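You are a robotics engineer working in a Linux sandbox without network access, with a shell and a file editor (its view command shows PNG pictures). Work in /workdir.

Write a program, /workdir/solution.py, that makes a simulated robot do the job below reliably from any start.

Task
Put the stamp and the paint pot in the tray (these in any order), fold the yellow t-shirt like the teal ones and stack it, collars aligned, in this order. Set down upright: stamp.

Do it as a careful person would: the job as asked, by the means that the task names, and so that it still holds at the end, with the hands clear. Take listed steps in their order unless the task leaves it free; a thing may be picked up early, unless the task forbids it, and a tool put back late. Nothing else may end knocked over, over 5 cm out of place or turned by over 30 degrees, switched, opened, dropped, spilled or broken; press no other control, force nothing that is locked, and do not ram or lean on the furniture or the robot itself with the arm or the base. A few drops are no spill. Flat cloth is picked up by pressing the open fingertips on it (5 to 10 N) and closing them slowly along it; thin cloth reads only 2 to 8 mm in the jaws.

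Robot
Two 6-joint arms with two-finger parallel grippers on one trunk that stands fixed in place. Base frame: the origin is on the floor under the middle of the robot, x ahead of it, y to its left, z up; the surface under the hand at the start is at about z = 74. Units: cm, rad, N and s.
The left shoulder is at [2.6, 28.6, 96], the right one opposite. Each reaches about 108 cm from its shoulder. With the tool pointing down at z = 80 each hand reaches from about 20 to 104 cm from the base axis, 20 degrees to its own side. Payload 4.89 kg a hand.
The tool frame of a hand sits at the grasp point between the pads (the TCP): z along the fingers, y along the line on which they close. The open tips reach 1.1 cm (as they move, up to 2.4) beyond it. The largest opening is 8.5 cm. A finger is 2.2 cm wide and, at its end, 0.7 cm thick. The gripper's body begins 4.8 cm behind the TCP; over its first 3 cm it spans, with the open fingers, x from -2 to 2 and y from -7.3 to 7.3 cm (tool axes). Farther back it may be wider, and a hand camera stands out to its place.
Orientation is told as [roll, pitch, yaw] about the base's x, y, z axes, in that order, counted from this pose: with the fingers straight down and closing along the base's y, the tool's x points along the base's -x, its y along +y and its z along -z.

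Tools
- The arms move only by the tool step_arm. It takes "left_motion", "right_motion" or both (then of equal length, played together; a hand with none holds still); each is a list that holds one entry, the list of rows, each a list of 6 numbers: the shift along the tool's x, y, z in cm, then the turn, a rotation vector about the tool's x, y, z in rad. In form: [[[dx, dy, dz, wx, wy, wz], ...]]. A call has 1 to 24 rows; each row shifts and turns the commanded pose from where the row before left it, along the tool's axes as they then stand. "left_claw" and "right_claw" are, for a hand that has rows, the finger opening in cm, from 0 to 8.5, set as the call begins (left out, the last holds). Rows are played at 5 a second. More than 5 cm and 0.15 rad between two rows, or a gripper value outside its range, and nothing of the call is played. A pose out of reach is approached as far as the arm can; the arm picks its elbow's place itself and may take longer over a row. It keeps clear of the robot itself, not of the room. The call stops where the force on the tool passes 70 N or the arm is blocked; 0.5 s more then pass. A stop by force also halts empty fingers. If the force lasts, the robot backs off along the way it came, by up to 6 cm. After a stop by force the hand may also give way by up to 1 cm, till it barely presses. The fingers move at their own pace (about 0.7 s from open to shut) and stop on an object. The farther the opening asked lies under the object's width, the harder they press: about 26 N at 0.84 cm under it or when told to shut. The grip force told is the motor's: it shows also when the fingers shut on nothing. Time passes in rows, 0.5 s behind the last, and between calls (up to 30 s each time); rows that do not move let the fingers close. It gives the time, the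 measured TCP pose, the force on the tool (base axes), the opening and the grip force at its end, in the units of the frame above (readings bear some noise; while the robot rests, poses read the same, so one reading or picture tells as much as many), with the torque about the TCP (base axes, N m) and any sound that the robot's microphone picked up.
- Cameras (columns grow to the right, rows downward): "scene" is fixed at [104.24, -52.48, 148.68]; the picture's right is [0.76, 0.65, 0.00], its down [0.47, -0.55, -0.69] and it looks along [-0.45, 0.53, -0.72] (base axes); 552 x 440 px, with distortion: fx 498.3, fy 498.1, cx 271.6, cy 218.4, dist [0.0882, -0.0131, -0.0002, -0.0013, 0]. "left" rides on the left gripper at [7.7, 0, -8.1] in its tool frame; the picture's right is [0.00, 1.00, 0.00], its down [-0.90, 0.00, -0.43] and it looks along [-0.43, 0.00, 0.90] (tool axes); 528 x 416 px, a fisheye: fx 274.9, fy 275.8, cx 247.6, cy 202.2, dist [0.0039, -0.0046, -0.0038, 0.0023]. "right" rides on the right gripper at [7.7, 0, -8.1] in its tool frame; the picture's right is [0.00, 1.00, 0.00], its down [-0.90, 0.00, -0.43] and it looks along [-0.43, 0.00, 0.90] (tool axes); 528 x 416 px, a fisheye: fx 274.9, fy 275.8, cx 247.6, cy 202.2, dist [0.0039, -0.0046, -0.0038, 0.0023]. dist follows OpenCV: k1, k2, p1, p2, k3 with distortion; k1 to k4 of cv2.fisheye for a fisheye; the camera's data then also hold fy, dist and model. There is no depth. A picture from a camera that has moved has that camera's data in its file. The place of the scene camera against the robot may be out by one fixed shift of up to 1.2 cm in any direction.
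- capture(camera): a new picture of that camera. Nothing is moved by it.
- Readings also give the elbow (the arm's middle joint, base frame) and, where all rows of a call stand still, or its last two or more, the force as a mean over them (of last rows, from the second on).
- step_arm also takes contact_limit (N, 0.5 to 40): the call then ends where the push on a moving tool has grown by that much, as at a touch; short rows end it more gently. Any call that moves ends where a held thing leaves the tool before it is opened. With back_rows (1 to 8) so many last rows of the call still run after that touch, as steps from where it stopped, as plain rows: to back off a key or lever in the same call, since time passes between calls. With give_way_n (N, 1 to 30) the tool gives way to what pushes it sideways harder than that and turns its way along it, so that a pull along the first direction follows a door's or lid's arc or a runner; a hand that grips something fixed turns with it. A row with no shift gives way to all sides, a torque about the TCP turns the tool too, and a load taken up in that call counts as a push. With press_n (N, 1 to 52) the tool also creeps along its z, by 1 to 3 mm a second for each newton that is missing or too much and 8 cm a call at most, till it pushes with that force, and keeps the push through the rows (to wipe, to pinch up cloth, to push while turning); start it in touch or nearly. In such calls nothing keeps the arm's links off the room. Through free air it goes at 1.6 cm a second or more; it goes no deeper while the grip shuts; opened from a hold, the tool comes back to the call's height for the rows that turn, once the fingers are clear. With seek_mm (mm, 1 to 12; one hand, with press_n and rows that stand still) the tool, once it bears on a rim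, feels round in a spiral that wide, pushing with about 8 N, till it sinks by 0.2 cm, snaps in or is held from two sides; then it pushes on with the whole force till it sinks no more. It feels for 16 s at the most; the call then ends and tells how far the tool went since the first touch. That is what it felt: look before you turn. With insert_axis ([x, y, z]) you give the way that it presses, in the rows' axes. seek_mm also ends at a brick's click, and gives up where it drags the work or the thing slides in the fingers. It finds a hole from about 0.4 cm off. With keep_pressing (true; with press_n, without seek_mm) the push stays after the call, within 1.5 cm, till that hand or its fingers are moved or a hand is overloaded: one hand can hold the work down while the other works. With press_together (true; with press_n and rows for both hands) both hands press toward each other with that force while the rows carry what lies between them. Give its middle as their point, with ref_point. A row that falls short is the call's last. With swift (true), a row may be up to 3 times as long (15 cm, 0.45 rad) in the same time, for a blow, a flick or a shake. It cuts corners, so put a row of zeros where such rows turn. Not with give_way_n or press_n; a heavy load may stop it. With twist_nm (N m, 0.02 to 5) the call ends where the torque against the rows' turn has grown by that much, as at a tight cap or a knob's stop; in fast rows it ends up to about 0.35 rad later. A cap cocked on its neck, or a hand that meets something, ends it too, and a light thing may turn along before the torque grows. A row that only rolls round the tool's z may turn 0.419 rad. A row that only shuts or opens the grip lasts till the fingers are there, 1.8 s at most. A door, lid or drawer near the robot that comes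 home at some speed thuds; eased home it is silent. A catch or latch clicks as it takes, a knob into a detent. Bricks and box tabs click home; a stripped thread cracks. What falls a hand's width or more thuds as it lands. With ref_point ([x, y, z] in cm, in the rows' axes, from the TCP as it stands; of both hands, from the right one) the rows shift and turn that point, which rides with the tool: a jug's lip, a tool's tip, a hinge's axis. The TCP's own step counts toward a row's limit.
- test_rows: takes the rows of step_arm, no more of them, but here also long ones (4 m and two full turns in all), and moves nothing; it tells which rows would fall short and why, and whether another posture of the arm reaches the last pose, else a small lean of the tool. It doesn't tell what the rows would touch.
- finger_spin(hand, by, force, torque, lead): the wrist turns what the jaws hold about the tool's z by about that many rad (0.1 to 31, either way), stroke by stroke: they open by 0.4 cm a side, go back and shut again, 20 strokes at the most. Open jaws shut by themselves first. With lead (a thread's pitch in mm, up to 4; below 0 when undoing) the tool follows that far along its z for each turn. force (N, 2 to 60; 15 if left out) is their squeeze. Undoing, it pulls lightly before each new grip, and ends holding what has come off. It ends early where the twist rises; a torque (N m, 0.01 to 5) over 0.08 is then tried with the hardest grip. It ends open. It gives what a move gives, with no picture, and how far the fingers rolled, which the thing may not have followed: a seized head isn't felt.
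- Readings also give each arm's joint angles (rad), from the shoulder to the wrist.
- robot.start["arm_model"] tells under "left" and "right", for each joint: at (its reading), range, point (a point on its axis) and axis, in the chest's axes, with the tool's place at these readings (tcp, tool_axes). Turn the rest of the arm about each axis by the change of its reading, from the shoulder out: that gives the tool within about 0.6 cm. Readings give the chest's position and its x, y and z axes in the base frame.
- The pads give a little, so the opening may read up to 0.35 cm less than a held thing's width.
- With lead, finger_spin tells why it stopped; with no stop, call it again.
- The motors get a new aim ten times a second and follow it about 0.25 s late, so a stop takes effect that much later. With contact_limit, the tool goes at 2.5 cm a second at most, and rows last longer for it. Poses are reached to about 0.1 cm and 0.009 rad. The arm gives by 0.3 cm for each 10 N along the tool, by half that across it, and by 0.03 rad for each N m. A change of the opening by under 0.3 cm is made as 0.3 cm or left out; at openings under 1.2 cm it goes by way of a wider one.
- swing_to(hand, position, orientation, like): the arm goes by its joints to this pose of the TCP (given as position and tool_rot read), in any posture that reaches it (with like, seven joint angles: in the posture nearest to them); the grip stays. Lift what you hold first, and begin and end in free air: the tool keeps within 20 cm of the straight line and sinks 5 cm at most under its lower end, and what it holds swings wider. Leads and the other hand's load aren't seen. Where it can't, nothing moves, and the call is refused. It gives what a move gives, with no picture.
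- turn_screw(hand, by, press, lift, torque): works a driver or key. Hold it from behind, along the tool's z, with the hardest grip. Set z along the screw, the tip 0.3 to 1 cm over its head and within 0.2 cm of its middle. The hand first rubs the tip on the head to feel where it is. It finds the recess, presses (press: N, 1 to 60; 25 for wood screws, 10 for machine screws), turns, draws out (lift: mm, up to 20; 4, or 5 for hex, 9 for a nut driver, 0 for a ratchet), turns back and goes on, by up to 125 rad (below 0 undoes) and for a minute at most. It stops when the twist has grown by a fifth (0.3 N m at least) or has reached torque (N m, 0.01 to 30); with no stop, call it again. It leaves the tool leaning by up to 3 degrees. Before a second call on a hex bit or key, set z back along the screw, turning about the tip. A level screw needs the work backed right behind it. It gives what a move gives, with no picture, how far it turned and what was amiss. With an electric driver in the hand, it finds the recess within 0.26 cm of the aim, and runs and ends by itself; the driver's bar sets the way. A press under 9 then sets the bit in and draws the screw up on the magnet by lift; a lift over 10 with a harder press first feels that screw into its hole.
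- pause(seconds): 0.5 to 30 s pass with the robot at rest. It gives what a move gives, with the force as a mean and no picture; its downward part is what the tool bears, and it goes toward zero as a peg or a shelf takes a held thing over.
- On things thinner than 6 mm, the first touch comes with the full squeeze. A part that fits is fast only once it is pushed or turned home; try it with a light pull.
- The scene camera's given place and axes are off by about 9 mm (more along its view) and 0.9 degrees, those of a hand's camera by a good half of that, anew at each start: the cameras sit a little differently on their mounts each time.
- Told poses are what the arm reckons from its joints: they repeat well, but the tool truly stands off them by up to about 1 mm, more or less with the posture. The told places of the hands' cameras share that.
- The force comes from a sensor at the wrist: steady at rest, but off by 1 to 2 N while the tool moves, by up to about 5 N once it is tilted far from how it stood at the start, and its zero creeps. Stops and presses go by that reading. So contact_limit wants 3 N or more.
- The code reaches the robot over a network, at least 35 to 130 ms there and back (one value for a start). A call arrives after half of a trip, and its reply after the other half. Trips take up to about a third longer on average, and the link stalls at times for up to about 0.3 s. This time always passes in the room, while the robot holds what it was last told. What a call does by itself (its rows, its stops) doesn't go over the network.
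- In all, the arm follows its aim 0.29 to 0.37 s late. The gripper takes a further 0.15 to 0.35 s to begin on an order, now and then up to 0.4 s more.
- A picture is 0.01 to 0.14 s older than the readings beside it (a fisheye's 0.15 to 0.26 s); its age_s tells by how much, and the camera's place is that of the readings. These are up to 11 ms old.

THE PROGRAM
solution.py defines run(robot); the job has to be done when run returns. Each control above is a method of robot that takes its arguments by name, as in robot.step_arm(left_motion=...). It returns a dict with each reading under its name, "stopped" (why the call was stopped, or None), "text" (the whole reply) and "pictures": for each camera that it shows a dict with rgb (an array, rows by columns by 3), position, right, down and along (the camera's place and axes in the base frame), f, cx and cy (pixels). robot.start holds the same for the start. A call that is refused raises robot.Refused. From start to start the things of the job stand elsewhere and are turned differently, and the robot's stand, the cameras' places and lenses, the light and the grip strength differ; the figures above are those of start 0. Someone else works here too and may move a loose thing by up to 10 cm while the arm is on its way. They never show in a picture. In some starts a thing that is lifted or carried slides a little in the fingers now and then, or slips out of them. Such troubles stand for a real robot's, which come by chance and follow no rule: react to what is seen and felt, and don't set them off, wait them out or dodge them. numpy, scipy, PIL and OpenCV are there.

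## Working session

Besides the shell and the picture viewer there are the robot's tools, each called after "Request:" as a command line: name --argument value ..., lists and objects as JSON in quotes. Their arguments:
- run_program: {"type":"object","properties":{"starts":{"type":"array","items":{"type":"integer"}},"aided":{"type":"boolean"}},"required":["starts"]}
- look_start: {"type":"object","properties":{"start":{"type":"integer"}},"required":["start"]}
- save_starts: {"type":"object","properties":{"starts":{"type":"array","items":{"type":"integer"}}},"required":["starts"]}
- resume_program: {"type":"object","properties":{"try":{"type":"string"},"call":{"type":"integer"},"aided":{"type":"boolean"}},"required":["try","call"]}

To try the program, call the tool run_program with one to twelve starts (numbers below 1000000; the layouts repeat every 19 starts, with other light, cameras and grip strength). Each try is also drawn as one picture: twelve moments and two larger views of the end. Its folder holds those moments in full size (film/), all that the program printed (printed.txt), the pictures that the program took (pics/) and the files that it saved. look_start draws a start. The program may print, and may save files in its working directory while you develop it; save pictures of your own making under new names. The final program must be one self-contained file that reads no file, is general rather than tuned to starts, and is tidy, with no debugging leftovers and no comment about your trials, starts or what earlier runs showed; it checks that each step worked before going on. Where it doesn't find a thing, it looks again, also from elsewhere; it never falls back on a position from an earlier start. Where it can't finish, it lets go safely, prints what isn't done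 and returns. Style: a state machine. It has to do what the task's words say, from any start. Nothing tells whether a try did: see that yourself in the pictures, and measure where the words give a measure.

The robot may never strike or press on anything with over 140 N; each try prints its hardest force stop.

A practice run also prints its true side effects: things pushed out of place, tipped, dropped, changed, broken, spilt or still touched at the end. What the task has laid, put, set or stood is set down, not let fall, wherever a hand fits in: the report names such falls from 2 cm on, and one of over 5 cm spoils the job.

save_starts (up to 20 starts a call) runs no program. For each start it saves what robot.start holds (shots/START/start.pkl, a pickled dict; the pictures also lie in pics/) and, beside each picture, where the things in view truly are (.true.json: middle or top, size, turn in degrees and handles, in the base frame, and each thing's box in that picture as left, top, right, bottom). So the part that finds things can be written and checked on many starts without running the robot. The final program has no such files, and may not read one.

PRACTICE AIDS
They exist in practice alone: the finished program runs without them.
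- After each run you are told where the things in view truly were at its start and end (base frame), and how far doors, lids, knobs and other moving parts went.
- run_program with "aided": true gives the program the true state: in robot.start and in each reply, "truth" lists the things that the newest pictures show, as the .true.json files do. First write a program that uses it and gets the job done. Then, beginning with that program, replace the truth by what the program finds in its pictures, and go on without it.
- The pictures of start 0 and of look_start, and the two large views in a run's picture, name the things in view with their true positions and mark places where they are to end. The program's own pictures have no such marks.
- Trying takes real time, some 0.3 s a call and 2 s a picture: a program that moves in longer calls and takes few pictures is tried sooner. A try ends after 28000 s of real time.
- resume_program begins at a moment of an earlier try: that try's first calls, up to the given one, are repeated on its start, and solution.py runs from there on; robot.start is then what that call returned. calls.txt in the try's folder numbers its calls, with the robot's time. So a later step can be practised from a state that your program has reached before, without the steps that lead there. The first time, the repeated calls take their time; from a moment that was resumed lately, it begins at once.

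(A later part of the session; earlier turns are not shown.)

```bash
cd /workdir && cat src/5_arms.py src/9_dev.py; cat /tmp/x_drop.py
```

```text
# ---------------------------------------------------------------- moving the arms

Pose = namedtuple("Pose", "point axes")
OPEN = 8.5
CLEAR = TABLE + 15  # empty hands travel at least this high
CAMERA = np.array([7.7, 0.0, -8.1])
FINGERTIPS = 2.2  # how far the nearly shut fingers reach beyond the TCP


def tool_axes(heading=0.0, lean=0.0, tilt=0.0):
    """Fingers that lean toward the heading, tilt to its left, and close across it."""
    return turn(heading * UP) @ turn([tilt, 0, 0]) @ turn([0, -lean, 0]) @ FINGERS_DOWN


def heading_of(axes):
    return bearing(axes[:, 1]) - np.pi / 2


def shoulder(hand):
    return np.array([6.0, 42.0 * SIDE[hand], 96.0])


def outward(hand, point):
    """The bearing in which a lean gains the most reach."""
    return bearing(point[:2] - shoulder(hand)[:2]) + 0.15 * SIDE[hand]


def farthest(hand, y):
    """The largest x at which a hand can work on the table at this y."""
    return shoulder(hand)[0] + np.sqrt(max(0.0, 102.5 ** 2 - (y - shoulder(hand)[1]) ** 2))


def reaches(hand, point, axes):
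    """Whether upper arm and forearm span the way to the first wrist joint of this pose."""
    wrist = point - 24.2 * axes[:, 2] - shoulder(hand)
    forward = at(direction(bearing(wrist) + SIDE[hand] * np.arcsin(min(1.0, 13.4 / length(wrist[:2])))), 0)
    joint = wrist - 10.0 * unit(np.cross(axes[:, 2], np.cross(UP, forward)))
    return np.hypot(joint @ forward, joint[2]) < 80.6


def within_reach(hand, point, axes):
    """The pose at this point, tipped outward from these axes as far as the reach needs."""
    point = np.asarray(point, float)
    pivot = at(direction(outward(hand, point) - np.pi / 2), 0)
    for tip in np.arange(0, 1.4, 0.03):
        if reaches(hand, point, turn(tip * pivot) @ axes):
            return Pose(point, turn(tip * pivot) @ axes)
    raise Setback(f"{point.round()} is out of the {hand} hand's reach")


def free_pose(hand, point, heading=0.0, lean=0.0):
    return within_reach(hand, point, tool_axes(heading, lean))


def level_pose(hand, point, heading, lean=0.0):
    """A pose whose fingers close level, as near the heading as the reach allows; None if there is none."""
    for share in np.linspace(0, 1, 6):
        for more in np.arange(lean, 0.45 + 0.2 * share, 0.03):
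            axes = tool_axes(heading + share * (outward(hand, point) - heading), more)
            if reaches(hand, point, axes):
                return Pose(point, axes)
    return None


def easy_heading(hand, heading):
    """Of the two headings that close along the same line, the one that suits this arm."""
    return wrap(heading + 0.4 * SIDE[hand], np.pi) - 0.4 * SIDE[hand]


def lookout(hand, centre, radius, height):
    """The pose nearest to overhead from which the camera sees a disc of the table past the fingers."""
    offsets = [(back, aside) for back in range(0, 52, 3) for aside in range(0, 52, 3)]
    for back, aside in sorted(offsets, key=lambda offset: np.hypot(*offset)):
        near, far = np.arctan2([back - radius, back + radius], height)
        axes = tool_axes(0.0, (near + far) / 2 - 0.12)
        point = at(centre + np.array([-back, SIDE[hand] * aside]), TABLE + height) - axes @ CAMERA
        if far - near < 0.8 and reaches(hand, point, axes):
            return Pose(point, axes)
    raise Setback(f"the {hand} camera cannot be brought over {np.round(centre)}")


def eased(pose):
    """A way that comes down on a pose in short steps."""
    return [Pose(pose.point - back * pose.axes[:, 2], pose.axes) for back in (3.6, 2.4, 1.2, 0.0)]


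def arc(start, end, height, count=6):
    """Points of a half ellipse from start (left out) to end."""
    angles = np.linspace(0, np.pi, count + 1)[1:, None]
    return start + (end - start) * (1 - np.cos(angles)) / 2 + height * np.sin(angles) * UP


def crossing(places):
    """The hand whose place is nearer the robot, its distance from the other's arm, and that arm's bearing."""
    near, far = sorted(HANDS, key=lambda hand: places[hand][0])
    arm = Frame(places[far], bearing(places[far] - shoulder(far)[:2]))
    return near, SIDE[near] * arm.local(places[near])[1], arm.angle


def can_hold(places):
    """Whether both hands can pinch at their places, the nearer one clear of the other's arm."""
    return (crossing(places)[1] > 7 and length(places["left"] - places["right"]) > 20
            and all(place[0] < farthest(hand, place[1]) + 1.8 for hand, place in places.items()))


def fingertips_at(point, axes):
    return Pose(point - FINGERTIPS * axes[:, 2], axes)


def side_hold(hand, frame, place, height, lean=0.65, tilt=0.55):
    """The pose, slanted forward and inward, that has the fingertips at a place of a frame."""
    return fingertips_at(at(frame.world(place), TABLE + height), tool_axes(frame.angle, lean, -SIDE[hand] * tilt))


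class Arms:
    """Both arms, moved along poses of the base frame."""

    def __init__(self, robot):
        self.robot, self.reading = robot, robot.start
        self.aim = {hand: self.pose(hand) for hand in HANDS}
        self.opening = {hand: self.gap(hand) for hand in HANDS}

    def pose(self, hand):
        axes = Rotation.from_euler("xyz", self.reading[hand + "_tool_rot"]).as_matrix() @ FINGERS_DOWN
        return Pose(np.array(self.reading[hand + "_position"], float), axes)

    def gap(self, hand):
        return self.reading[hand + "_finger_gap"]

    def holds(self, hand):
        return self.opening[hand] == 0 and self.gap(hand) > 0.08

    def pinches(self, hand):
        return self.holds(hand) and self.gap(hand) < 1.4

    def picture(self, hand):
        return self.robot.capture(camera=hand)["pictures"][hand]

    def move(self, ways, opening=None, step=4.7, rest=0, **options):
        """Move hands together through their lists of poses; a bare point keeps the hand's axes.
        `opening` is for all of these hands or a dict by hand. Tells whether a contact limit ended it."""
        paths = {hand: [self.aim[hand]] for hand in ways}
        for leg in range(max(map(len, ways.values()))):
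            legs = {}
            for hand, way in ways.items():
                start = paths[hand][-1]
                goal = way[leg] if leg < len(way) else start
                goal = goal if isinstance(goal, Pose) else Pose(np.asarray(goal, float), start.axes)
                legs[hand] = start, goal.point - start.point, Rotation.from_matrix(start.axes.T @ goal.axes).as_rotvec()
            count = int(np.ceil(max(max(length(shift) / step, length(spin) / 0.14) for _, shift, spin in legs.values())
                                - 0.01))
            for hand, (start, shift, spin) in legs.items():
                paths[hand] += [Pose(start.point + shift * i / count, start.axes @ turn(spin * i / count))
                                for i in range(1, count + 1)]
        for path in paths.values():
            path += [path[-1]] * max(rest, len(path) == 1)
        if opening is not None:
            self.opening.update(opening if isinstance(opening, dict) else dict.fromkeys(ways, opening))
        rows = len(next(iter(paths.values()))) - 1
        return any(self.play({hand: path[i:i + 25] for hand, path in paths.items()}, options)
                   for i in range(0, rows, 24))

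    def play(self, paths, options):
        orders = {}
        for hand, path in paths.items():
            rows = [[*(a.axes.T @ (b.point - a.point)), *Rotation.from_matrix(a.axes.T @ b.axes).as_rotvec()]
                    for a, b in zip(path, path[1:])]
            orders[hand + "_motion"] = [np.array(rows).tolist()]
            orders[hand + "_claw"] = float(np.clip(self.opening[hand], 0, OPEN))
        self.reading = self.robot.step_arm(**orders, **options)
        stopped = self.reading["stopped"]
        short = [hand for hand, path in paths.items() if length(self.pose(hand).point - path[-1].point) > 1.5]
        for hand, path in paths.items():
            self.aim[hand] = self.pose(hand) if stopped or short or "press_n" in options else path[-1]
        if stopped and "contact_limit" not in options:
            raise Setback(f"a move was stopped: {stopped}")
        if short and not stopped and "press_n" not in options:
            raise Setback(f"the {short[0]} hand fell short of its goal")
        return bool(stopped)

    def stay(self, hands, opening=None, rows=1, **options):
        return self.move({hand: [self.aim[hand]] for hand in hands}, opening, rest=rows, **options)

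    def overhead(self, hand, *goals):
        """A way for an empty hand: up out of the things, across, and down to its goals."""
        way = []
        for point, axes in (self.aim[hand], goals[0]):
            back = -axes[:, 2] / max(0.5, -axes[2, 2]) if axes[:2, 2] @ (point - shoulder(hand))[:2] > 0 else UP
            rise = CLEAR - point[2]
            way.append(within_reach(hand, point + rise * back, axes) if rise > 0 else Pose(point, axes))
        return way + list(goals)




# ================================================================ DEV ONLY
import builtins as _b, pickle as _pk, glob as _glob, time as _time, os as _os, traceback as _tb
np.set_printoptions(suppress=True, precision=1, linewidth=200)
def print(*a):
    with open('log.txt','a') as f: _b.print(*a,file=f)
    if str(a[0]).startswith(('Done','Not done')): _b.print(*[str(x)[:150] for x in a])
class _Robot:
    def __init__(s,r): s.r=r; s.start=r.start; s.Refused=r.Refused; s.n=0; s.t=r.start['t']; s.truth=r.start.get('truth')
    def note(s,o):
        s.n+=1; s.t=o.get('t',s.t); s.truth=o.get('truth') or s.truth; return o
    def capture(s,**k): return s.note(s.r.capture(**k))
    def step_arm(s,**k):
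        t=_time.time(); t0=s.t; o=s.note(s.r.step_arm(**k))
        print(f"  #{s.n} [{s.t:.0f} +{s.t-t0:.1f} r{_time.time()-t:.0f}]",*[f"{h[0]} {np.array(o[h+'_position'])} F{np.array(o[h+'_ft_force'])} g{o[h+'_finger_gap']}" for h in HANDS if h+'_motion' in k],*[x for x in k if '_motion' not in x and 'claw' not in x],(o['stopped'] or '')[:90])
        if 'short' in o['text'] or 'ound' in o['text'][-400:]: print('   TEXT',[l[:250] for l in o['text'].split('\n') if 'short' in l or 'ound' in l])
        return o
def _enc(o):
    if isinstance(o,Box): return ('__Box',o.origin,o.angle,o.size)
    if isinstance(o,Frame): return ('__Frame',o.origin,o.angle)
    if isinstance(o,Item): return ('__Item',o.name)
    if hasattr(o,'_fields'): return ('__nt',type(o).__name__,[_enc(x) for x in o])
    if isinstance(o,Counter): return o
    if isinstance(o,dict): return {k:_enc(v) for k,v in o.items()}
    if isinstance(o,(list,tuple)): return type(o)(_enc(x) for x in o)
    return o
def _dec(o):
    if isinstance(o,tuple) and o and isinstance(o[0],str) and o[0].startswith('__'):
        return {'__Box':lambda:Box(*o[1:]),'__Frame':lambda:Frame(*o[1:]),'__Item':lambda:STAMP if o[1]=='stamp' else POT,'__nt':lambda:globals()[o[1]](*[_dec(x) for x in o[2]])}[o[0]]()
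    if isinstance(o,Counter): return o
    if isinstance(o,dict): return {k:_dec(v) for k,v in o.items()}
    if isinstance(o,(list,tuple)): return type(o)(_dec(x) for x in o)
    return o
_D={}
def _draw():
    if 'img' in _D: cv2.imwrite(_D['name'],_D['img'][...,::-1])
def _px(p): return (int((_D['hi'][1]-p[1])/0.16),int((_D['hi'][0]-p[0])/0.16))
_ci=Cloth.__init__
def _cloth(s,view,table,z):
    _ci(s,view,table,z); j=_D['job']; c=(s.points.min(0)+s.points.max(0))/2 if s.area>50 else np.array([80,0]); y=np.clip(c[1],view.place[1]-25,view.place[1]+25)
    _D['hi']=hi=np.array([j.edge+56,y+36]); g=Grid(hi-(62,72),hi,0.16)
    _D['img']=im=np.ascontiguousarray(np.clip(view.sample(view.rgb,at(g.xy,z)),0,255).astype(np.uint8)[::-1,::-1]); _D['name']=f"c{j.robot.n:03d}_{_D['state']}.png"
    for x in range(50,131,10): cv2.putText(im,str(x),(0,_px((x,0))[1]+3),0,.35,(0,0,255))
    for y in range(-80,81,10): cv2.putText(im,'|'+str(y),(_px((0,y))[0]-1,im.shape[0]-4),0,.35,(0,0,255))
    for t in j.robot.truth or []:
        if t['name']=='yellow t-shirt' and 'own_corners' in t:
            for k,p in enumerate(t['own_corners']+[t['neck']]): cv2.circle(im,_px(p),2,[(255,0,0),(255,0,0),(0,0,255),(0,0,255),(0,255,0)][k],-1)
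            print('   truth',{k:t.get(k) for k in('centre','corners','top_z','lies_open')})
            if 'stack' in _D['state'] or 'pile' in _D['state']:
                for p in t['corners']: cv2.circle(im,_px(p),3,(255,255,255),1)
        if 'teal' in t['name'] and ('stack' in _D['state'] or 'pile' in _D['state']):
            print('   teal',t['centre'],t['yaw'],t['size'])
            cv2.polylines(im,[np.array([_px(p) for p in Box(t['centre'][:2],np.radians(t['yaw']),t['size'][:2]).corners()])],True,(255,0,0) if t['centre'][2]>76 else (0,0,255),1)
    print(f"   cloth {_D['name']} area {s.area:.0f} whole {s.whole} print {len(s.print)*.04:.0f} cam {view.place}"); _draw()
Cloth.__init__=_cloth
_rec=recognise
def recognise(cloth,l,r):
    d,m=_rec(cloth,l,r); print(f"   drape {d.held} match {m:.2f} span {length(l-r):.1f}")
    for h in d.halves(): cv2.polylines(_D['img'],[np.array([_px(p) for p in h])],True,(0,90,255),1)
    cv2.putText(_D['img'],f"{m:.2f} up={cloth.face_up}",(30,36),0,.5,(255,255,255)); _draw(); return d,m
class _Job(Job):
    def enter(s,state):
        _D['state']=state; r=s.robot
        _pk.dump(dict(t=s.arms.reading['t'],pos=[s.arms.reading[h+'_position'] for h in HANDS],n=r.n,state=state,aim=_enc(s.arms.aim),opening=s.arms.opening,
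                      job=_enc({k:v for k,v in s.__dict__.items() if k not in('robot','arms')})),open(f'st{r.n:03d}_{state}.pkl','wb'))
        print(f" == {state} @{r.n} t={r.t:.0f} real {_time.time()-_D['t0']:.0f}",s.tips if state=='lay_again' else '')
        if state in _CFG.get('stop',()) or (state=='gather' and s.visits['fold_half']>=_CFG.get('folds',99)): return 'done'
        if _time.time()-_D['t0']>_CFG.get('real',1e9) or _os.path.exists('/workdir/STOP'): return 'done'
        return super().enter(state)
    def view(s,hand):
        v=super().view(hand); _pk.dump((v.picture,s.mounts[hand],s.table_colours[hand],s.robot.truth),open(f'v{s.robot.n:03d}.pkl','wb')); return v
    def pinch(s,grips,*a,**k):
        print('   pinch',{h:g.place for h,g in grips.items()})
        if 'img' in _D:
            for h,g in grips.items(): cv2.drawMarker(_D['img'],_px(g.place),(255,0,255) if h=='left' else (0,255,255),0,9,1)
            _draw()
        return super().pinch(grips,*a,**k)
def run(robot):
    r=_Robot(robot); job=_Job(r); _D['job']=job; _D['t0']=_time.time(); state='survey'
    if robot.start['t']>0:
        best=[]
        for f in _glob.glob('/workdir/runs/*/st*.pkl'):
            d=_pk.load(open(f,'rb')); best.append((length(np.ravel(d['pos'])-np.ravel([robot.start[h+'_position'] for h in HANDS]))+abs(d['t']-robot.start['t'])*.3,-_os.path.getmtime(f),f))
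        e,_,f=min(best); d=_pk.load(open(f,'rb')); print('resume',f,round(e,2))
        job.__dict__.update(_dec(d['job'])); job.arms.aim=_dec(d['aim']); job.arms.opening=d['opening']; state=d['state']; r.n=d['n']; job.visits[state]-=1
    try:
        job.run(_CFG.get('state',state))
        if job.stacked:
            _D['state']='final_stack'; job.see_cloth(job.pile.origin,15,36,PILE_TOP+1.5)
            cv2.imwrite('final.png',job.look('right',job.pile.origin,14,19).picture['rgb'][...,::-1]); job.let_go()
    except Exception: print(_tb.format_exc()[-1500:]); _b.print(_tb.format_exc()[-600:])
    print(f" == end t={r.t:.0f} real {_time.time()-_D['t0']:.0f}")
_mv=Arms.move
def _move(s,ways,opening=None,step=4.7,rest=0,**o):
    j=_D['job']
    if _D['state']=='put_away' and step==2 and len(next(iter(ways.values())))==4 and j.errand.item.name not in _D.setdefault('dropped',[]):
        _D['dropped'].append(j.errand.item.name); hand=next(iter(ways)); w=ways[hand]
        rng=np.random.default_rng(int(abs(j.errand.sighting.place[0])*1e5)); end=w[2].point; u=unit(end-w[1])
        d=min(rng.uniform(2,11),length(end-w[0])); p=end-d*u; lean=rng.normal(0,0.3,3)*(1,1,0)
        axes=turn(lean)@s.aim[hand].axes
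        _mv(s,{hand:[w[0],Pose(p-3*u+0.7*UP,axes)]},step=3)
        _mv(s,{hand:[p+5*u+0.7*UP]},7.5,step=1.6)
        raise Setback('TEST DROP')
    return _mv(s,ways,opening,step,rest,**o)
Arms.move=_move
```

```bash
cd /workdir && sed -n 1,400p src/6_job.py
```

```text
# ---------------------------------------------------------------- the job

CLOTH_LEVEL = TABLE + 0.5
PILE_TOP = TABLE + 4.2
PINCH_HEIGHT = 2.9  # the TCP above the surface when the open fingertips near it
ROOM = 30.0  # to spread the shirt, pile and tray should be this far from its middle line
HEM_LANDING = 6.3  # how far from the middle line a corner of the hem is laid down
SHOULDER_INSET = 1.3  # how far within its creases the folded strip is taken
HOLD = 16.7  # how far from its fold the folded shirt is carried
# The way of the fingertips (forward, up) that lifts the folded shirt, and the one that unrolls it on the pile.
LIFT = ((-3, 10), (-8, 17), (-12, 24))
UNROLL = ((-19.7, 24), (-17.7, 20), (-11.7, 15), (-5.7, 11), (0.6, 8), (-0.2, 6.5), (-0.7, 6.2))
Errand = namedtuple("Errand", "item sighting slot obstacles")


class Job:
    """The state machine. Each state is a method that does one step, checks it and names the next state."""

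    # state: (how often it may be entered, where to go on after a setback in it, and where once it is given up)
    STATES = {
        "survey": (3, "survey", "done"),
        "check_tray": (16, "check_tray", "done"),
        "put_away": (16, "check_tray", "done"),
        "make_room": (32, "shift_shirt", "return_tray"),
        "shift_shirt": (10, "make_room", "return_tray"),
        "gather": (12, "make_room", "return_tray"),
        "inspect": (48, "make_room", "return_tray"),
        "lay_again": (36, "make_room", "return_tray"),
        "fold_sides": (72, "make_room", "return_tray"),
        "fold_half": (8, "check_packet", "return_tray"),
        "check_packet": (24, "make_room", "return_tray"),
        "fetch_pile": (12, "fetch_pile", "return_tray"),
        "stack": (10, "check_packet", "return_tray"),
        "check_stack": (12, "check_packet", "return_tray"),
        "return_tray": (10, "return_tray", "return_pile"),
        "return_pile": (14, "return_pile", "check_tray"),
    }

    def __init__(self, robot):
        self.robot, self.arms = robot, Arms(robot)
        self.visits = Counter()
        self.mounts = {hand: np.zeros(6) for hand in HANDS}
        self.table_colours = dict.fromkeys(HANDS)
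        self.table = self.tray = self.pile = self.edge = None
        self.middle = 0.0  # the y about which the hands work
        self.tray_home = self.pile_home = None  # where these stood, while they are pushed aside
        self.errand = None
        self.tips = self.grips = self.laid_from = None  # of the last lay, or the next
        self.body = self.packet = None  # the frame of the flat shirt, and the box of the folded one
        self.side_folds = 0
        self.stowed, self.stacked, self.shirt_left = [], False, False

    def run(self, state="survey"):
        while state != "done":
            limit, fallback, last_resort = self.STATES[state]
            self.visits[state] += 1
            if self.visits[state] > limit:
                print(f"Giving up '{state}' after {limit} attempts.")
                state = last_resort
                continue
            try:
                state = self.enter(state)
            except (Setback, self.robot.Refused) as trouble:
                print(f"{state}: {trouble}")
                self.let_go()
                state = fallback
        self.let_go()
        undone = [f"the {item.name} is not in the tray" for item in (STAMP, POT) if item.name not in self.stowed]
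        undone += ["the yellow t-shirt is not folded and stacked neatly"] * (not self.stacked)
        undone += ["the tray is not back in its place"] * (self.tray_home is not None)
        undone += ["the pile is not back in its place"] * (self.pile_home is not None)
        print("Not done: " + "; ".join(undone) if undone else "Done.")

    def enter(self, state):
        return getattr(self, state)()

    def let_go(self):
        """Set down whatever the hands hold, open them and take them up and apart."""
        highest_first = sorted(HANDS, key=lambda hand: -self.arms.aim[hand].point[2])
        for step in (self.lower_cloth, *(partial(self.set_down, hand) for hand in highest_first)):
            try:
                step()
            except (Setback, self.robot.Refused) as trouble:
                print(f"letting go: {trouble}")

    def lower_cloth(self):
        """Raise hanging cloth clear of the table's edge, and lower it into the lane."""
        arms = self.arms
        hands = [hand for hand in HANDS if arms.pinches(hand) and arms.aim[hand].point[2] > PILE_TOP + 4]
        if not hands:
            return
        ways = {}
        for hand in hands:
            x, y, _ = arms.aim[hand].point
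            end = self.middle + 12 * SIDE[hand] * (len(hands) - 1)
            points = ((min(x, self.edge + 12), y, TABLE + 58), (self.edge + 13, end, TABLE + 56),
                      (self.edge + 26, end, CLEAR))
            ways[hand] = [free_pose(hand, point) for point in points]
        for hand in set(HANDS) - set(hands):
            arms.move({hand: arms.overhead(hand, self.parking(hand, arms.aim[OTHER[hand]].point[1]))}, 5.0)
        arms.move(ways)

    def set_down(self, hand):
        arms = self.arms
        if arms.holds(hand):
            arms.move({hand: [at(arms.aim[hand].point, TABLE + PINCH_HEIGHT)]}, contact_limit=5)
        if arms.opening[hand] == 0:
            arms.stay([hand], min(OPEN, arms.gap(hand) + 3))
        arms.move({hand: arms.overhead(hand, self.parking(hand, arms.aim[OTHER[hand]].point[1]))})

    # ------------------------------------------------------------ looking

    def view(self, hand):
        view = View(self.arms.picture(hand), self.mounts[hand], self.table_colours[hand])
        self.table_colours[hand] = view.table_colour
        return view

    def parking(self, hand, y):
        """A pose that leaves the other hand room to work at this y and in the middle."""
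        aside = np.clip(34 + max(SIDE[hand] * y, SIDE[hand] * self.middle), 20, 66)
        return free_pose(hand, (56, SIDE[hand] * aside, TABLE + 32))

    def travel(self, ways, opening=None, **options):
        """Take empty hands overhead to their poses; a hand that is not named gets out of the way."""
        ways = {hand: self.arms.overhead(hand, *way) for hand, way in ways.items()}
        opening = None if opening is None else dict.fromkeys(ways, opening)
        for hand, way in list(ways.items()):
            other = OTHER[hand]
            if other not in ways and not self.arms.holds(other):
                ways[other] = self.arms.overhead(other, self.parking(other, way[-1].point[1]))[:2]
        return self.arms.move(ways, opening, **options)

    def look(self, hand, centre, radius=14.0, height=42.0):
        pose = lookout(hand, np.asarray(centre, float), radius, height)
        if self.arms.opening[hand] < OPEN and self.arms.aim[hand].point[2] < TABLE + 7:
            self.arms.move({hand: self.arms.overhead(hand, pose)[:1]})
        self.travel({hand: [pose]}, OPEN, rest=2)
        self.arms.aim[hand] = self.arms.pose(hand)
        return self.view(hand)

    def views_of(self, centre, radius=14.0, height=42.0):
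        """Views of a place: from overhead first, then wider ones from both sides."""
        centre = np.asarray(centre, float)
        near = "left" if centre[1] > 0 else "right"
        yield self.look(near, centre, radius, height)
        yield self.look(near, centre + (0, 14 * SIDE[near]), 26, 54)
        if not self.arms.holds(OTHER[near]):
            yield self.look(OTHER[near], centre + (0, -14 * SIDE[near]), 26, 54)

    def seek(self, name, finder, views):
        for view in views:
            found = finder(view)
            if found is not None:
                return found
        raise Setback(f"the {name} is not seen")

    def see_tray(self):
        self.tray = self.seek("tray", partial(find_tray, table=self.table), self.views_of(self.tray.origin, 18, 46))
        return self.tray

    def see_pile(self, first=False):
        finder = partial(find_pile, table=self.table, z=TABLE + 3.3, near=None if first else self.pile.angle)
        seen = self.seek("pile", finder, self.views_of(self.pile.origin, 19, 46))
        self.pile = Box(seen.origin, seen.angle, FOLDED)
        return self.pile

    def see_cloth(self, centre, radius=26.0, height=54.0, z=CLOTH_LEVEL):
        """The whole shirt; where a picture cuts it off, the next is taken over what that one shows."""
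        centre = np.asarray(centre, float)
        hand = "left" if centre[1] > 0 else "right"
        for attempt in range(4):
            cloth = Cloth(self.look(hand, centre, radius, height), self.table, z)
            if cloth.area > 150 and cloth.whole:
                return cloth
            if cloth.area > 50:
                centre = (cloth.points.min(0) + cloth.points.max(0)) / 2
            radius, height = max(radius, 26) + 2, 54
            hand = OTHER[hand] if attempt else hand
        raise Setback("the yellow t-shirt is not seen whole")

    def survey(self):
        """Look over the table from three stands; find its outline, the camera mounts, tray and pile."""
        views = {hand: [] for hand in HANDS}
        aside = 5 * self.visits["survey"] - 5
        for x, y, z, heading in ((80, 24, 116, 1.3), (66, 28, 124, 0.0), (80, 26, 116, -1.3)):
            self.travel({hand: [free_pose(hand, (x, SIDE[hand] * (y + aside), z), SIDE[hand] * heading, 0.05)]
                         for hand in HANDS}, OPEN, rest=2)
            for hand in HANDS:
                views[hand].append(self.view(hand))
        self.table, self.mounts = calibrate(views)
        self.edge = self.table.corners()[2:, 0].mean()
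        views = views["left"] + views["right"]
        self.tray = self.seek("tray", partial(find_tray, table=self.table), views)
        grid = table_grid(self.table, 1.0)
        teal = largest(np.any([view.plan("teal", grid, TABLE + 3) for view in views], axis=0))
        if teal.sum() < 200:
            raise Setback("the pile is not seen")
        self.pile = Box.around(grid.xy[teal])
        self.see_pile(first=True)
        return "check_tray"

    # ------------------------------------------------------------ stamp and paint pot

    def check_tray(self):
        """See where stamp and pot are, and choose the next to be put away."""
        loose, stowed, tray = {}, {}, None
        for view in self.views_of(self.tray.origin + (4, -10), 24, 52):
            tray = tray or find_tray(view, self.table)
            for item in {STAMP, POT} - {*loose, *stowed} if tray else ():
                sighting = find_item(view, item, self.table, tray)
                if sighting and sighting.lying is None and tray.outside(sighting.place) < -2.0:
                    stowed[item] = sighting.place
                elif sighting:
                    loose[item] = sighting
                elif item is POT and (place := find_stowed_pot(view, tray)) is not None:
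                    stowed[item] = place
            if len(loose) + len(stowed) == 2:
                break
        else:
            raise Setback("the tray, the stamp or the paint pot is not seen")
        self.tray, self.stowed = tray, [item.name for item in stowed]
        if not loose:
            return "done" if self.shirt_left else "make_room"
        item = min(loose, key=lambda item: length(loose[item].place - tray.origin))
        other = POT if item is STAMP else STAMP
        other = stowed[other] if other in stowed else loose[other].place
        slots = tray.world([(sign * (tray.size[0] / 2 - 5.2), 0) for sign in (1, -1)])
        grid = table_grid(self.table, 0.7)
        tall = view.plan("yellow", grid, TABLE + 2.5) | view.plan("teal", grid, TABLE + 3)
        obstacles = np.vstack([grid.xy[tall], other + 2.6 * direction(np.arange(0, 6.2, 0.4)).T])
        self.errand = Errand(item, loose[item], max(slots, key=lambda slot: length(slot - other)), obstacles)
        return "put_away"

    def free_spot(self):
        """A clear place near the table's edge, where both hands can work."""
        spots = np.array([(self.edge + x, y) for x in (9, 13) for y in range(-20, 37, 2)], float)
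        room = np.minimum(length(spots[:, None] - self.errand.obstacles).min(1), self.tray.outside(spots))
        return spots[np.argmax(np.minimum(room, 11) - 0.03 * length(spots - self.errand.sighting.place))]

    def plan_upright(self, goal, floor):
        """A hand and its poses to take a standing item to a goal, with the fingers clear of other things."""
        item, sighting, _, obstacles = self.errand
        start, end = at(sighting.place, TABLE + item.grip_height), at(goal, floor + item.grip_height)
        plans = []
        for hand, heading, lean in product(HANDS, np.arange(-1.5, 1.6, 0.25), np.arange(0, 0.56, 0.05)):
            pick = Pose(start, tool_axes(heading, lean))
            drop = Pose(end, tool_axes(np.clip(outward(hand, goal) if lean else 0.0, heading - 1, heading + 1), lean))
            if all(reaches(hand, pose.point + lift * UP, pose.axes) for pose in (pick, drop) for lift in (0, 5)):
                fingers = sighting.place + np.outer((1, -1), pick.axes[:2, 1]) * (item.grip_width / 2 + 2)
                room = min(length(obstacles[:, None] - fingers).min(), np.abs(self.tray.outside(fingers)).min() + 1)
                plans.append((3 * lean + 0.3 * abs(heading) + max(0, 3.5 - room) + (hand == "right"), hand, pick, drop))
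        return min(plans, key=lambda plan: plan[0])[1:] if plans else None

    def plan_fallen(self):
        """A hand and its poses to stand a fallen item up, or first to lay it crosswise in a clear place."""
        item, (place, lying, _), _, obstacles = self.errand
        spot = self.free_spot()
        hands = sorted(HANDS, key=lambda hand: length(place - shoulder(hand)[:2]))
        if abs(np.sin(lying)) > 0.6 and min(length(obstacles - place).min(), self.tray.outside(place)) > 5.5:
            slanted, righted = tool_axes(lying, -0.77), tool_axes(0.0, 0.68)
            pick = Pose(at(place, TABLE + 2.2) - 0.9 * slanted[:, 2], slanted)
            drop = Pose(at(spot, TABLE + item.grip_height) - 0.9 * righted[:, 2], righted)
            for hand in hands:
                if reaches(hand, pick.point, pick.axes):
                    return hand, pick, drop
        for hand, lean in product(hands, np.arange(0, 0.56, 0.05)):
            heading = easy_heading(hand, lying)
            pick = Pose(at(place, TABLE + 2.9), tool_axes(heading, lean))
            if reaches(hand, pick.point, pick.axes):
                return hand, pick, Pose(at(spot, TABLE + 2.9), tool_axes(np.copysign(np.pi / 2, heading), lean))
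        return None

    def carry_way(self, start, goal):
        """A place to carry an item through, and how high: low wherever there is a way round things."""
        def room(points):
            return length(points[:, None] - self.errand.obstacles).min()

        needed = min(self.errand.item.radius + 2.0, room(np.array([start, goal])) - 0.4)
        across = direction(bearing(goal - start) + np.pi / 2)
        for detour, share in product((0, 4, -4, 8, -8), (0.5, 0.15)):
            via = start + share * (goal - start) + detour * across
            if room(np.vstack([np.linspace(start, via, 12), np.linspace(via, goal, 12)])) > needed:
                return via, 3.8
        return (start + goal) / 2, 9.5

    def put_away(self):
        """Take the chosen item to its slot, or a step toward it, and set it down by touch."""
        item, sighting, slot, _ = self.errand
        arms, stands = self.arms, sighting.lying is None
        if stands:
            plan = self.plan_upright(slot, TRAY_FLOOR) or self.plan_upright(self.free_spot(), TABLE)
        else:
            plan = self.plan_fallen()
        if plan is None:
            raise Setback(f"the {item.name} is out of reach")
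        hand, pick, drop = plan
        self.travel({hand: [Pose(pick.point - 10 * pick.axes[:, 2], pick.axes)]}, OPEN, rest=2)
        closer = find_item(self.view(hand), item, self.table, self.tray)
        if closer is None and stands:
            raise Setback(f"the {item.name} is no longer where it was")
        closer = closer or sighting
        if (closer.lying is None) != stands or length(closer.place - sighting.place) > 2.5:
            self.errand = self.errand._replace(sighting=closer)
            return "put_away"
        grip = pick.point + at(closer.place - sighting.place, 0)
        arms.move({hand: [grip - 6 * pick.axes[:, 2]]}, item.grip_width + 2.6)
        arms.move({hand: [grip]}, contact_limit=6)
        early = arms.aim[hand].point - grip
        if length(early) > (1.0 if stands else 2.0):
            raise Setback(f"the fingers met something on their way to the {item.name}")
        arms.stay([hand], 0)
        if abs(arms.gap(hand) - item.grip_width + 0.15) > (0.6 if stands else 1.4):
            raise Setback(f"the {item.name} is not between the fingers")
        via, lift = self.carry_way(grip[:2], drop.point[:2])
        way = [at(place, grip[2] + early[2] + lift) for place in (grip, via, drop.point)]
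        arms.move({hand: [*way[:2], Pose(way[2], drop.axes), drop.point + 3.4 * UP]}, step=2)
        if not arms.holds(hand):
            raise Setback(f"the {item.name} slipped out")
        arms.move({hand: [drop.point - (1.4 if stands else 0.4) * UP]}, contact_limit=4)
        if stands and arms.aim[hand].point[2] > drop.point[2] + early[2] + 1.3:
            arms.move({hand: [way[2], way[1], Pose(way[0], pick.axes)]}, step=2)
            raise Setback(f"the {item.name} touched down too high")
        arms.stay([hand], item.grip_width + (2.2 if stands else 3.5))
        return "check_tray"

    # ------------------------------------------------------------ room for the shirt

    def push_tray(self, shift):
        """Slide the tray along one of its axes with the sides of both fingers."""
        tray, way = self.tray, unit(shift)
        half = tray.size[np.abs(tray.axes @ way).argmax()] / 2
        start = at(tray.origin - way * (half + 1.1), TABLE + 2.7)
        pose = level_pose("left", start, easy_heading("left", bearing(way)))
        if pose is None:
            raise Setback("the tray is out of reach")
        self.travel({"left": [Pose(start - at(2 * way, -5), pose.axes)]}, 6.0)
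        if self.arms.move({"left": [start - at(2 * way, 0)]}, contact_limit=5):
            raise Setback("the fingers met something beside the tray")
        self.arms.move({"left": [start + at(shift, 0), start + at(shift - 1.5 * way, 0)]}, step=1.5)

    def push_pile(self, goal):
        """Push the pile a stretch toward a goal with the flat side of the shut fingers; off centre it turns too."""
        pile, shift = self.pile, goal.origin - self.pile.origin
        quarter = max((0, 1, -1), key=lambda quarter: direction(pile.angle + quarter * np.pi / 2) @ shift)
        face = Frame(pile.origin, pile.angle + quarter * np.pi / 2)
        depth, width = (pile.size[::-1] if quarter else pile.size) / 2
        slant = np.clip(wrap(bearing(shift) - face.angle), -0.45, 0.45)
        way = direction(face.angle + slant)
        offset = -depth * np.tan(slant) - 230 * wrap(goal.angle - pile.angle) / max(length(shift), 10)
        touch = face.world((-depth - 1.2, np.clip(offset, 2.5 - width, width - 2.5)))
        stroke = np.clip(way @ shift, 3, 14)
        stations = [touch + distance * way for distance in (-3.0, stroke + 0.3)]
        hand = max(HANDS, key=lambda hand: min(farthest(hand, y) - x for x, y in stations))
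        heading = easy_heading(hand, bearing(way))
        attitudes = product(np.arange(0, 0.5, 0.1), np.arange(-0.6, 0.61, 0.04))
        for lean, tilt in sorted(attitudes, key=lambda attitude: 3 * attitude[0] + abs(attitude[1])):
            axes = tool_axes(heading, lean + 0.15 * np.cos(heading - bearing(way)), tilt)
            height = TABLE + 0.6 + lean + 0.7 * abs(tilt)
            start, end = (fingertips_at(at(station, height), axes).point for station in stations)
            if all(reaches(hand, point + 7 * UP, axes) for point in (start, end)):
                break
        else:
            raise Setback("the pile is out of reach")
        self.travel({hand: [Pose(start + 7 * UP, axes)]}, 0.0)
        self.arms.move({hand: [start]}, contact_limit=6)
        if self.arms.aim[hand].point[2] > start[2] + 0.7:
            raise Setback("the fingers met something beside the pile")
        self.pile = Box(pile.origin + stroke * way, pile.angle, pile.size)
        self.arms.move({hand: [end, end - at(2.5 * way, -0.5)]}, step=1.5)

    def pile_in_reach(self):
        """The pile as it stands if both hands can lay the shirt on it, else as it is to be pushed for that."""
        pile = self.pile
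        for way in range(50):
            x, y = pile.origin + way * direction(2.0)
            goal = Box((max(x, min(pile.origin[0], self.edge + 15)), y),
                       max(pile.angle, min(0.0, pile.angle + 0.015 * way)), pile.size)
            if reaches("left", *side_hold("left", goal, (4.0 + 1.5 * (way > 0), 8.6), 6.0)):
                return goal
        raise Setback("the pile cannot be brought within reach")

    def make_room(self):
        """Push pile and tray apart, as far as the table allows, till there is a lane for the shirt in the middle."""
        low, high = np.sort(self.table.corners()[:, 1])[1:3]
        pile, tray = self.pile.corners()[:, 1], self.tray.corners()[:, 1]
        shift = min(pile.max() + ROOM, pile.min() - low - 2)
        if shift > 5 and pile.max() + ROOM > 12:
            pile = self.see_pile()
            self.pile_home = self.pile_home or pile
            self.push_pile(Box(pile.origin - shift * np.array([0.25, 1.0]), pile.angle, pile.size))
            self.see_pile()
            return "make_room"
        least = max(pile.max() + ROOM, self.pile_in_reach().corners()[:, 1].max() + 17)
        shift = min(max(least, 0.0) + ROOM + 2 - tray.min(), high - 3 - tray.max())
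        if shift > 3:
            tray = self.see_tray()
            self.tray_home = tray.origin if self.tray_home is None else self.tray_home
            way = max([*tray.axes, *-tray.axes], key=lambda axis: axis[1])
            self.push_tray(way / way[1] * shift)
            self.see_tray()
```

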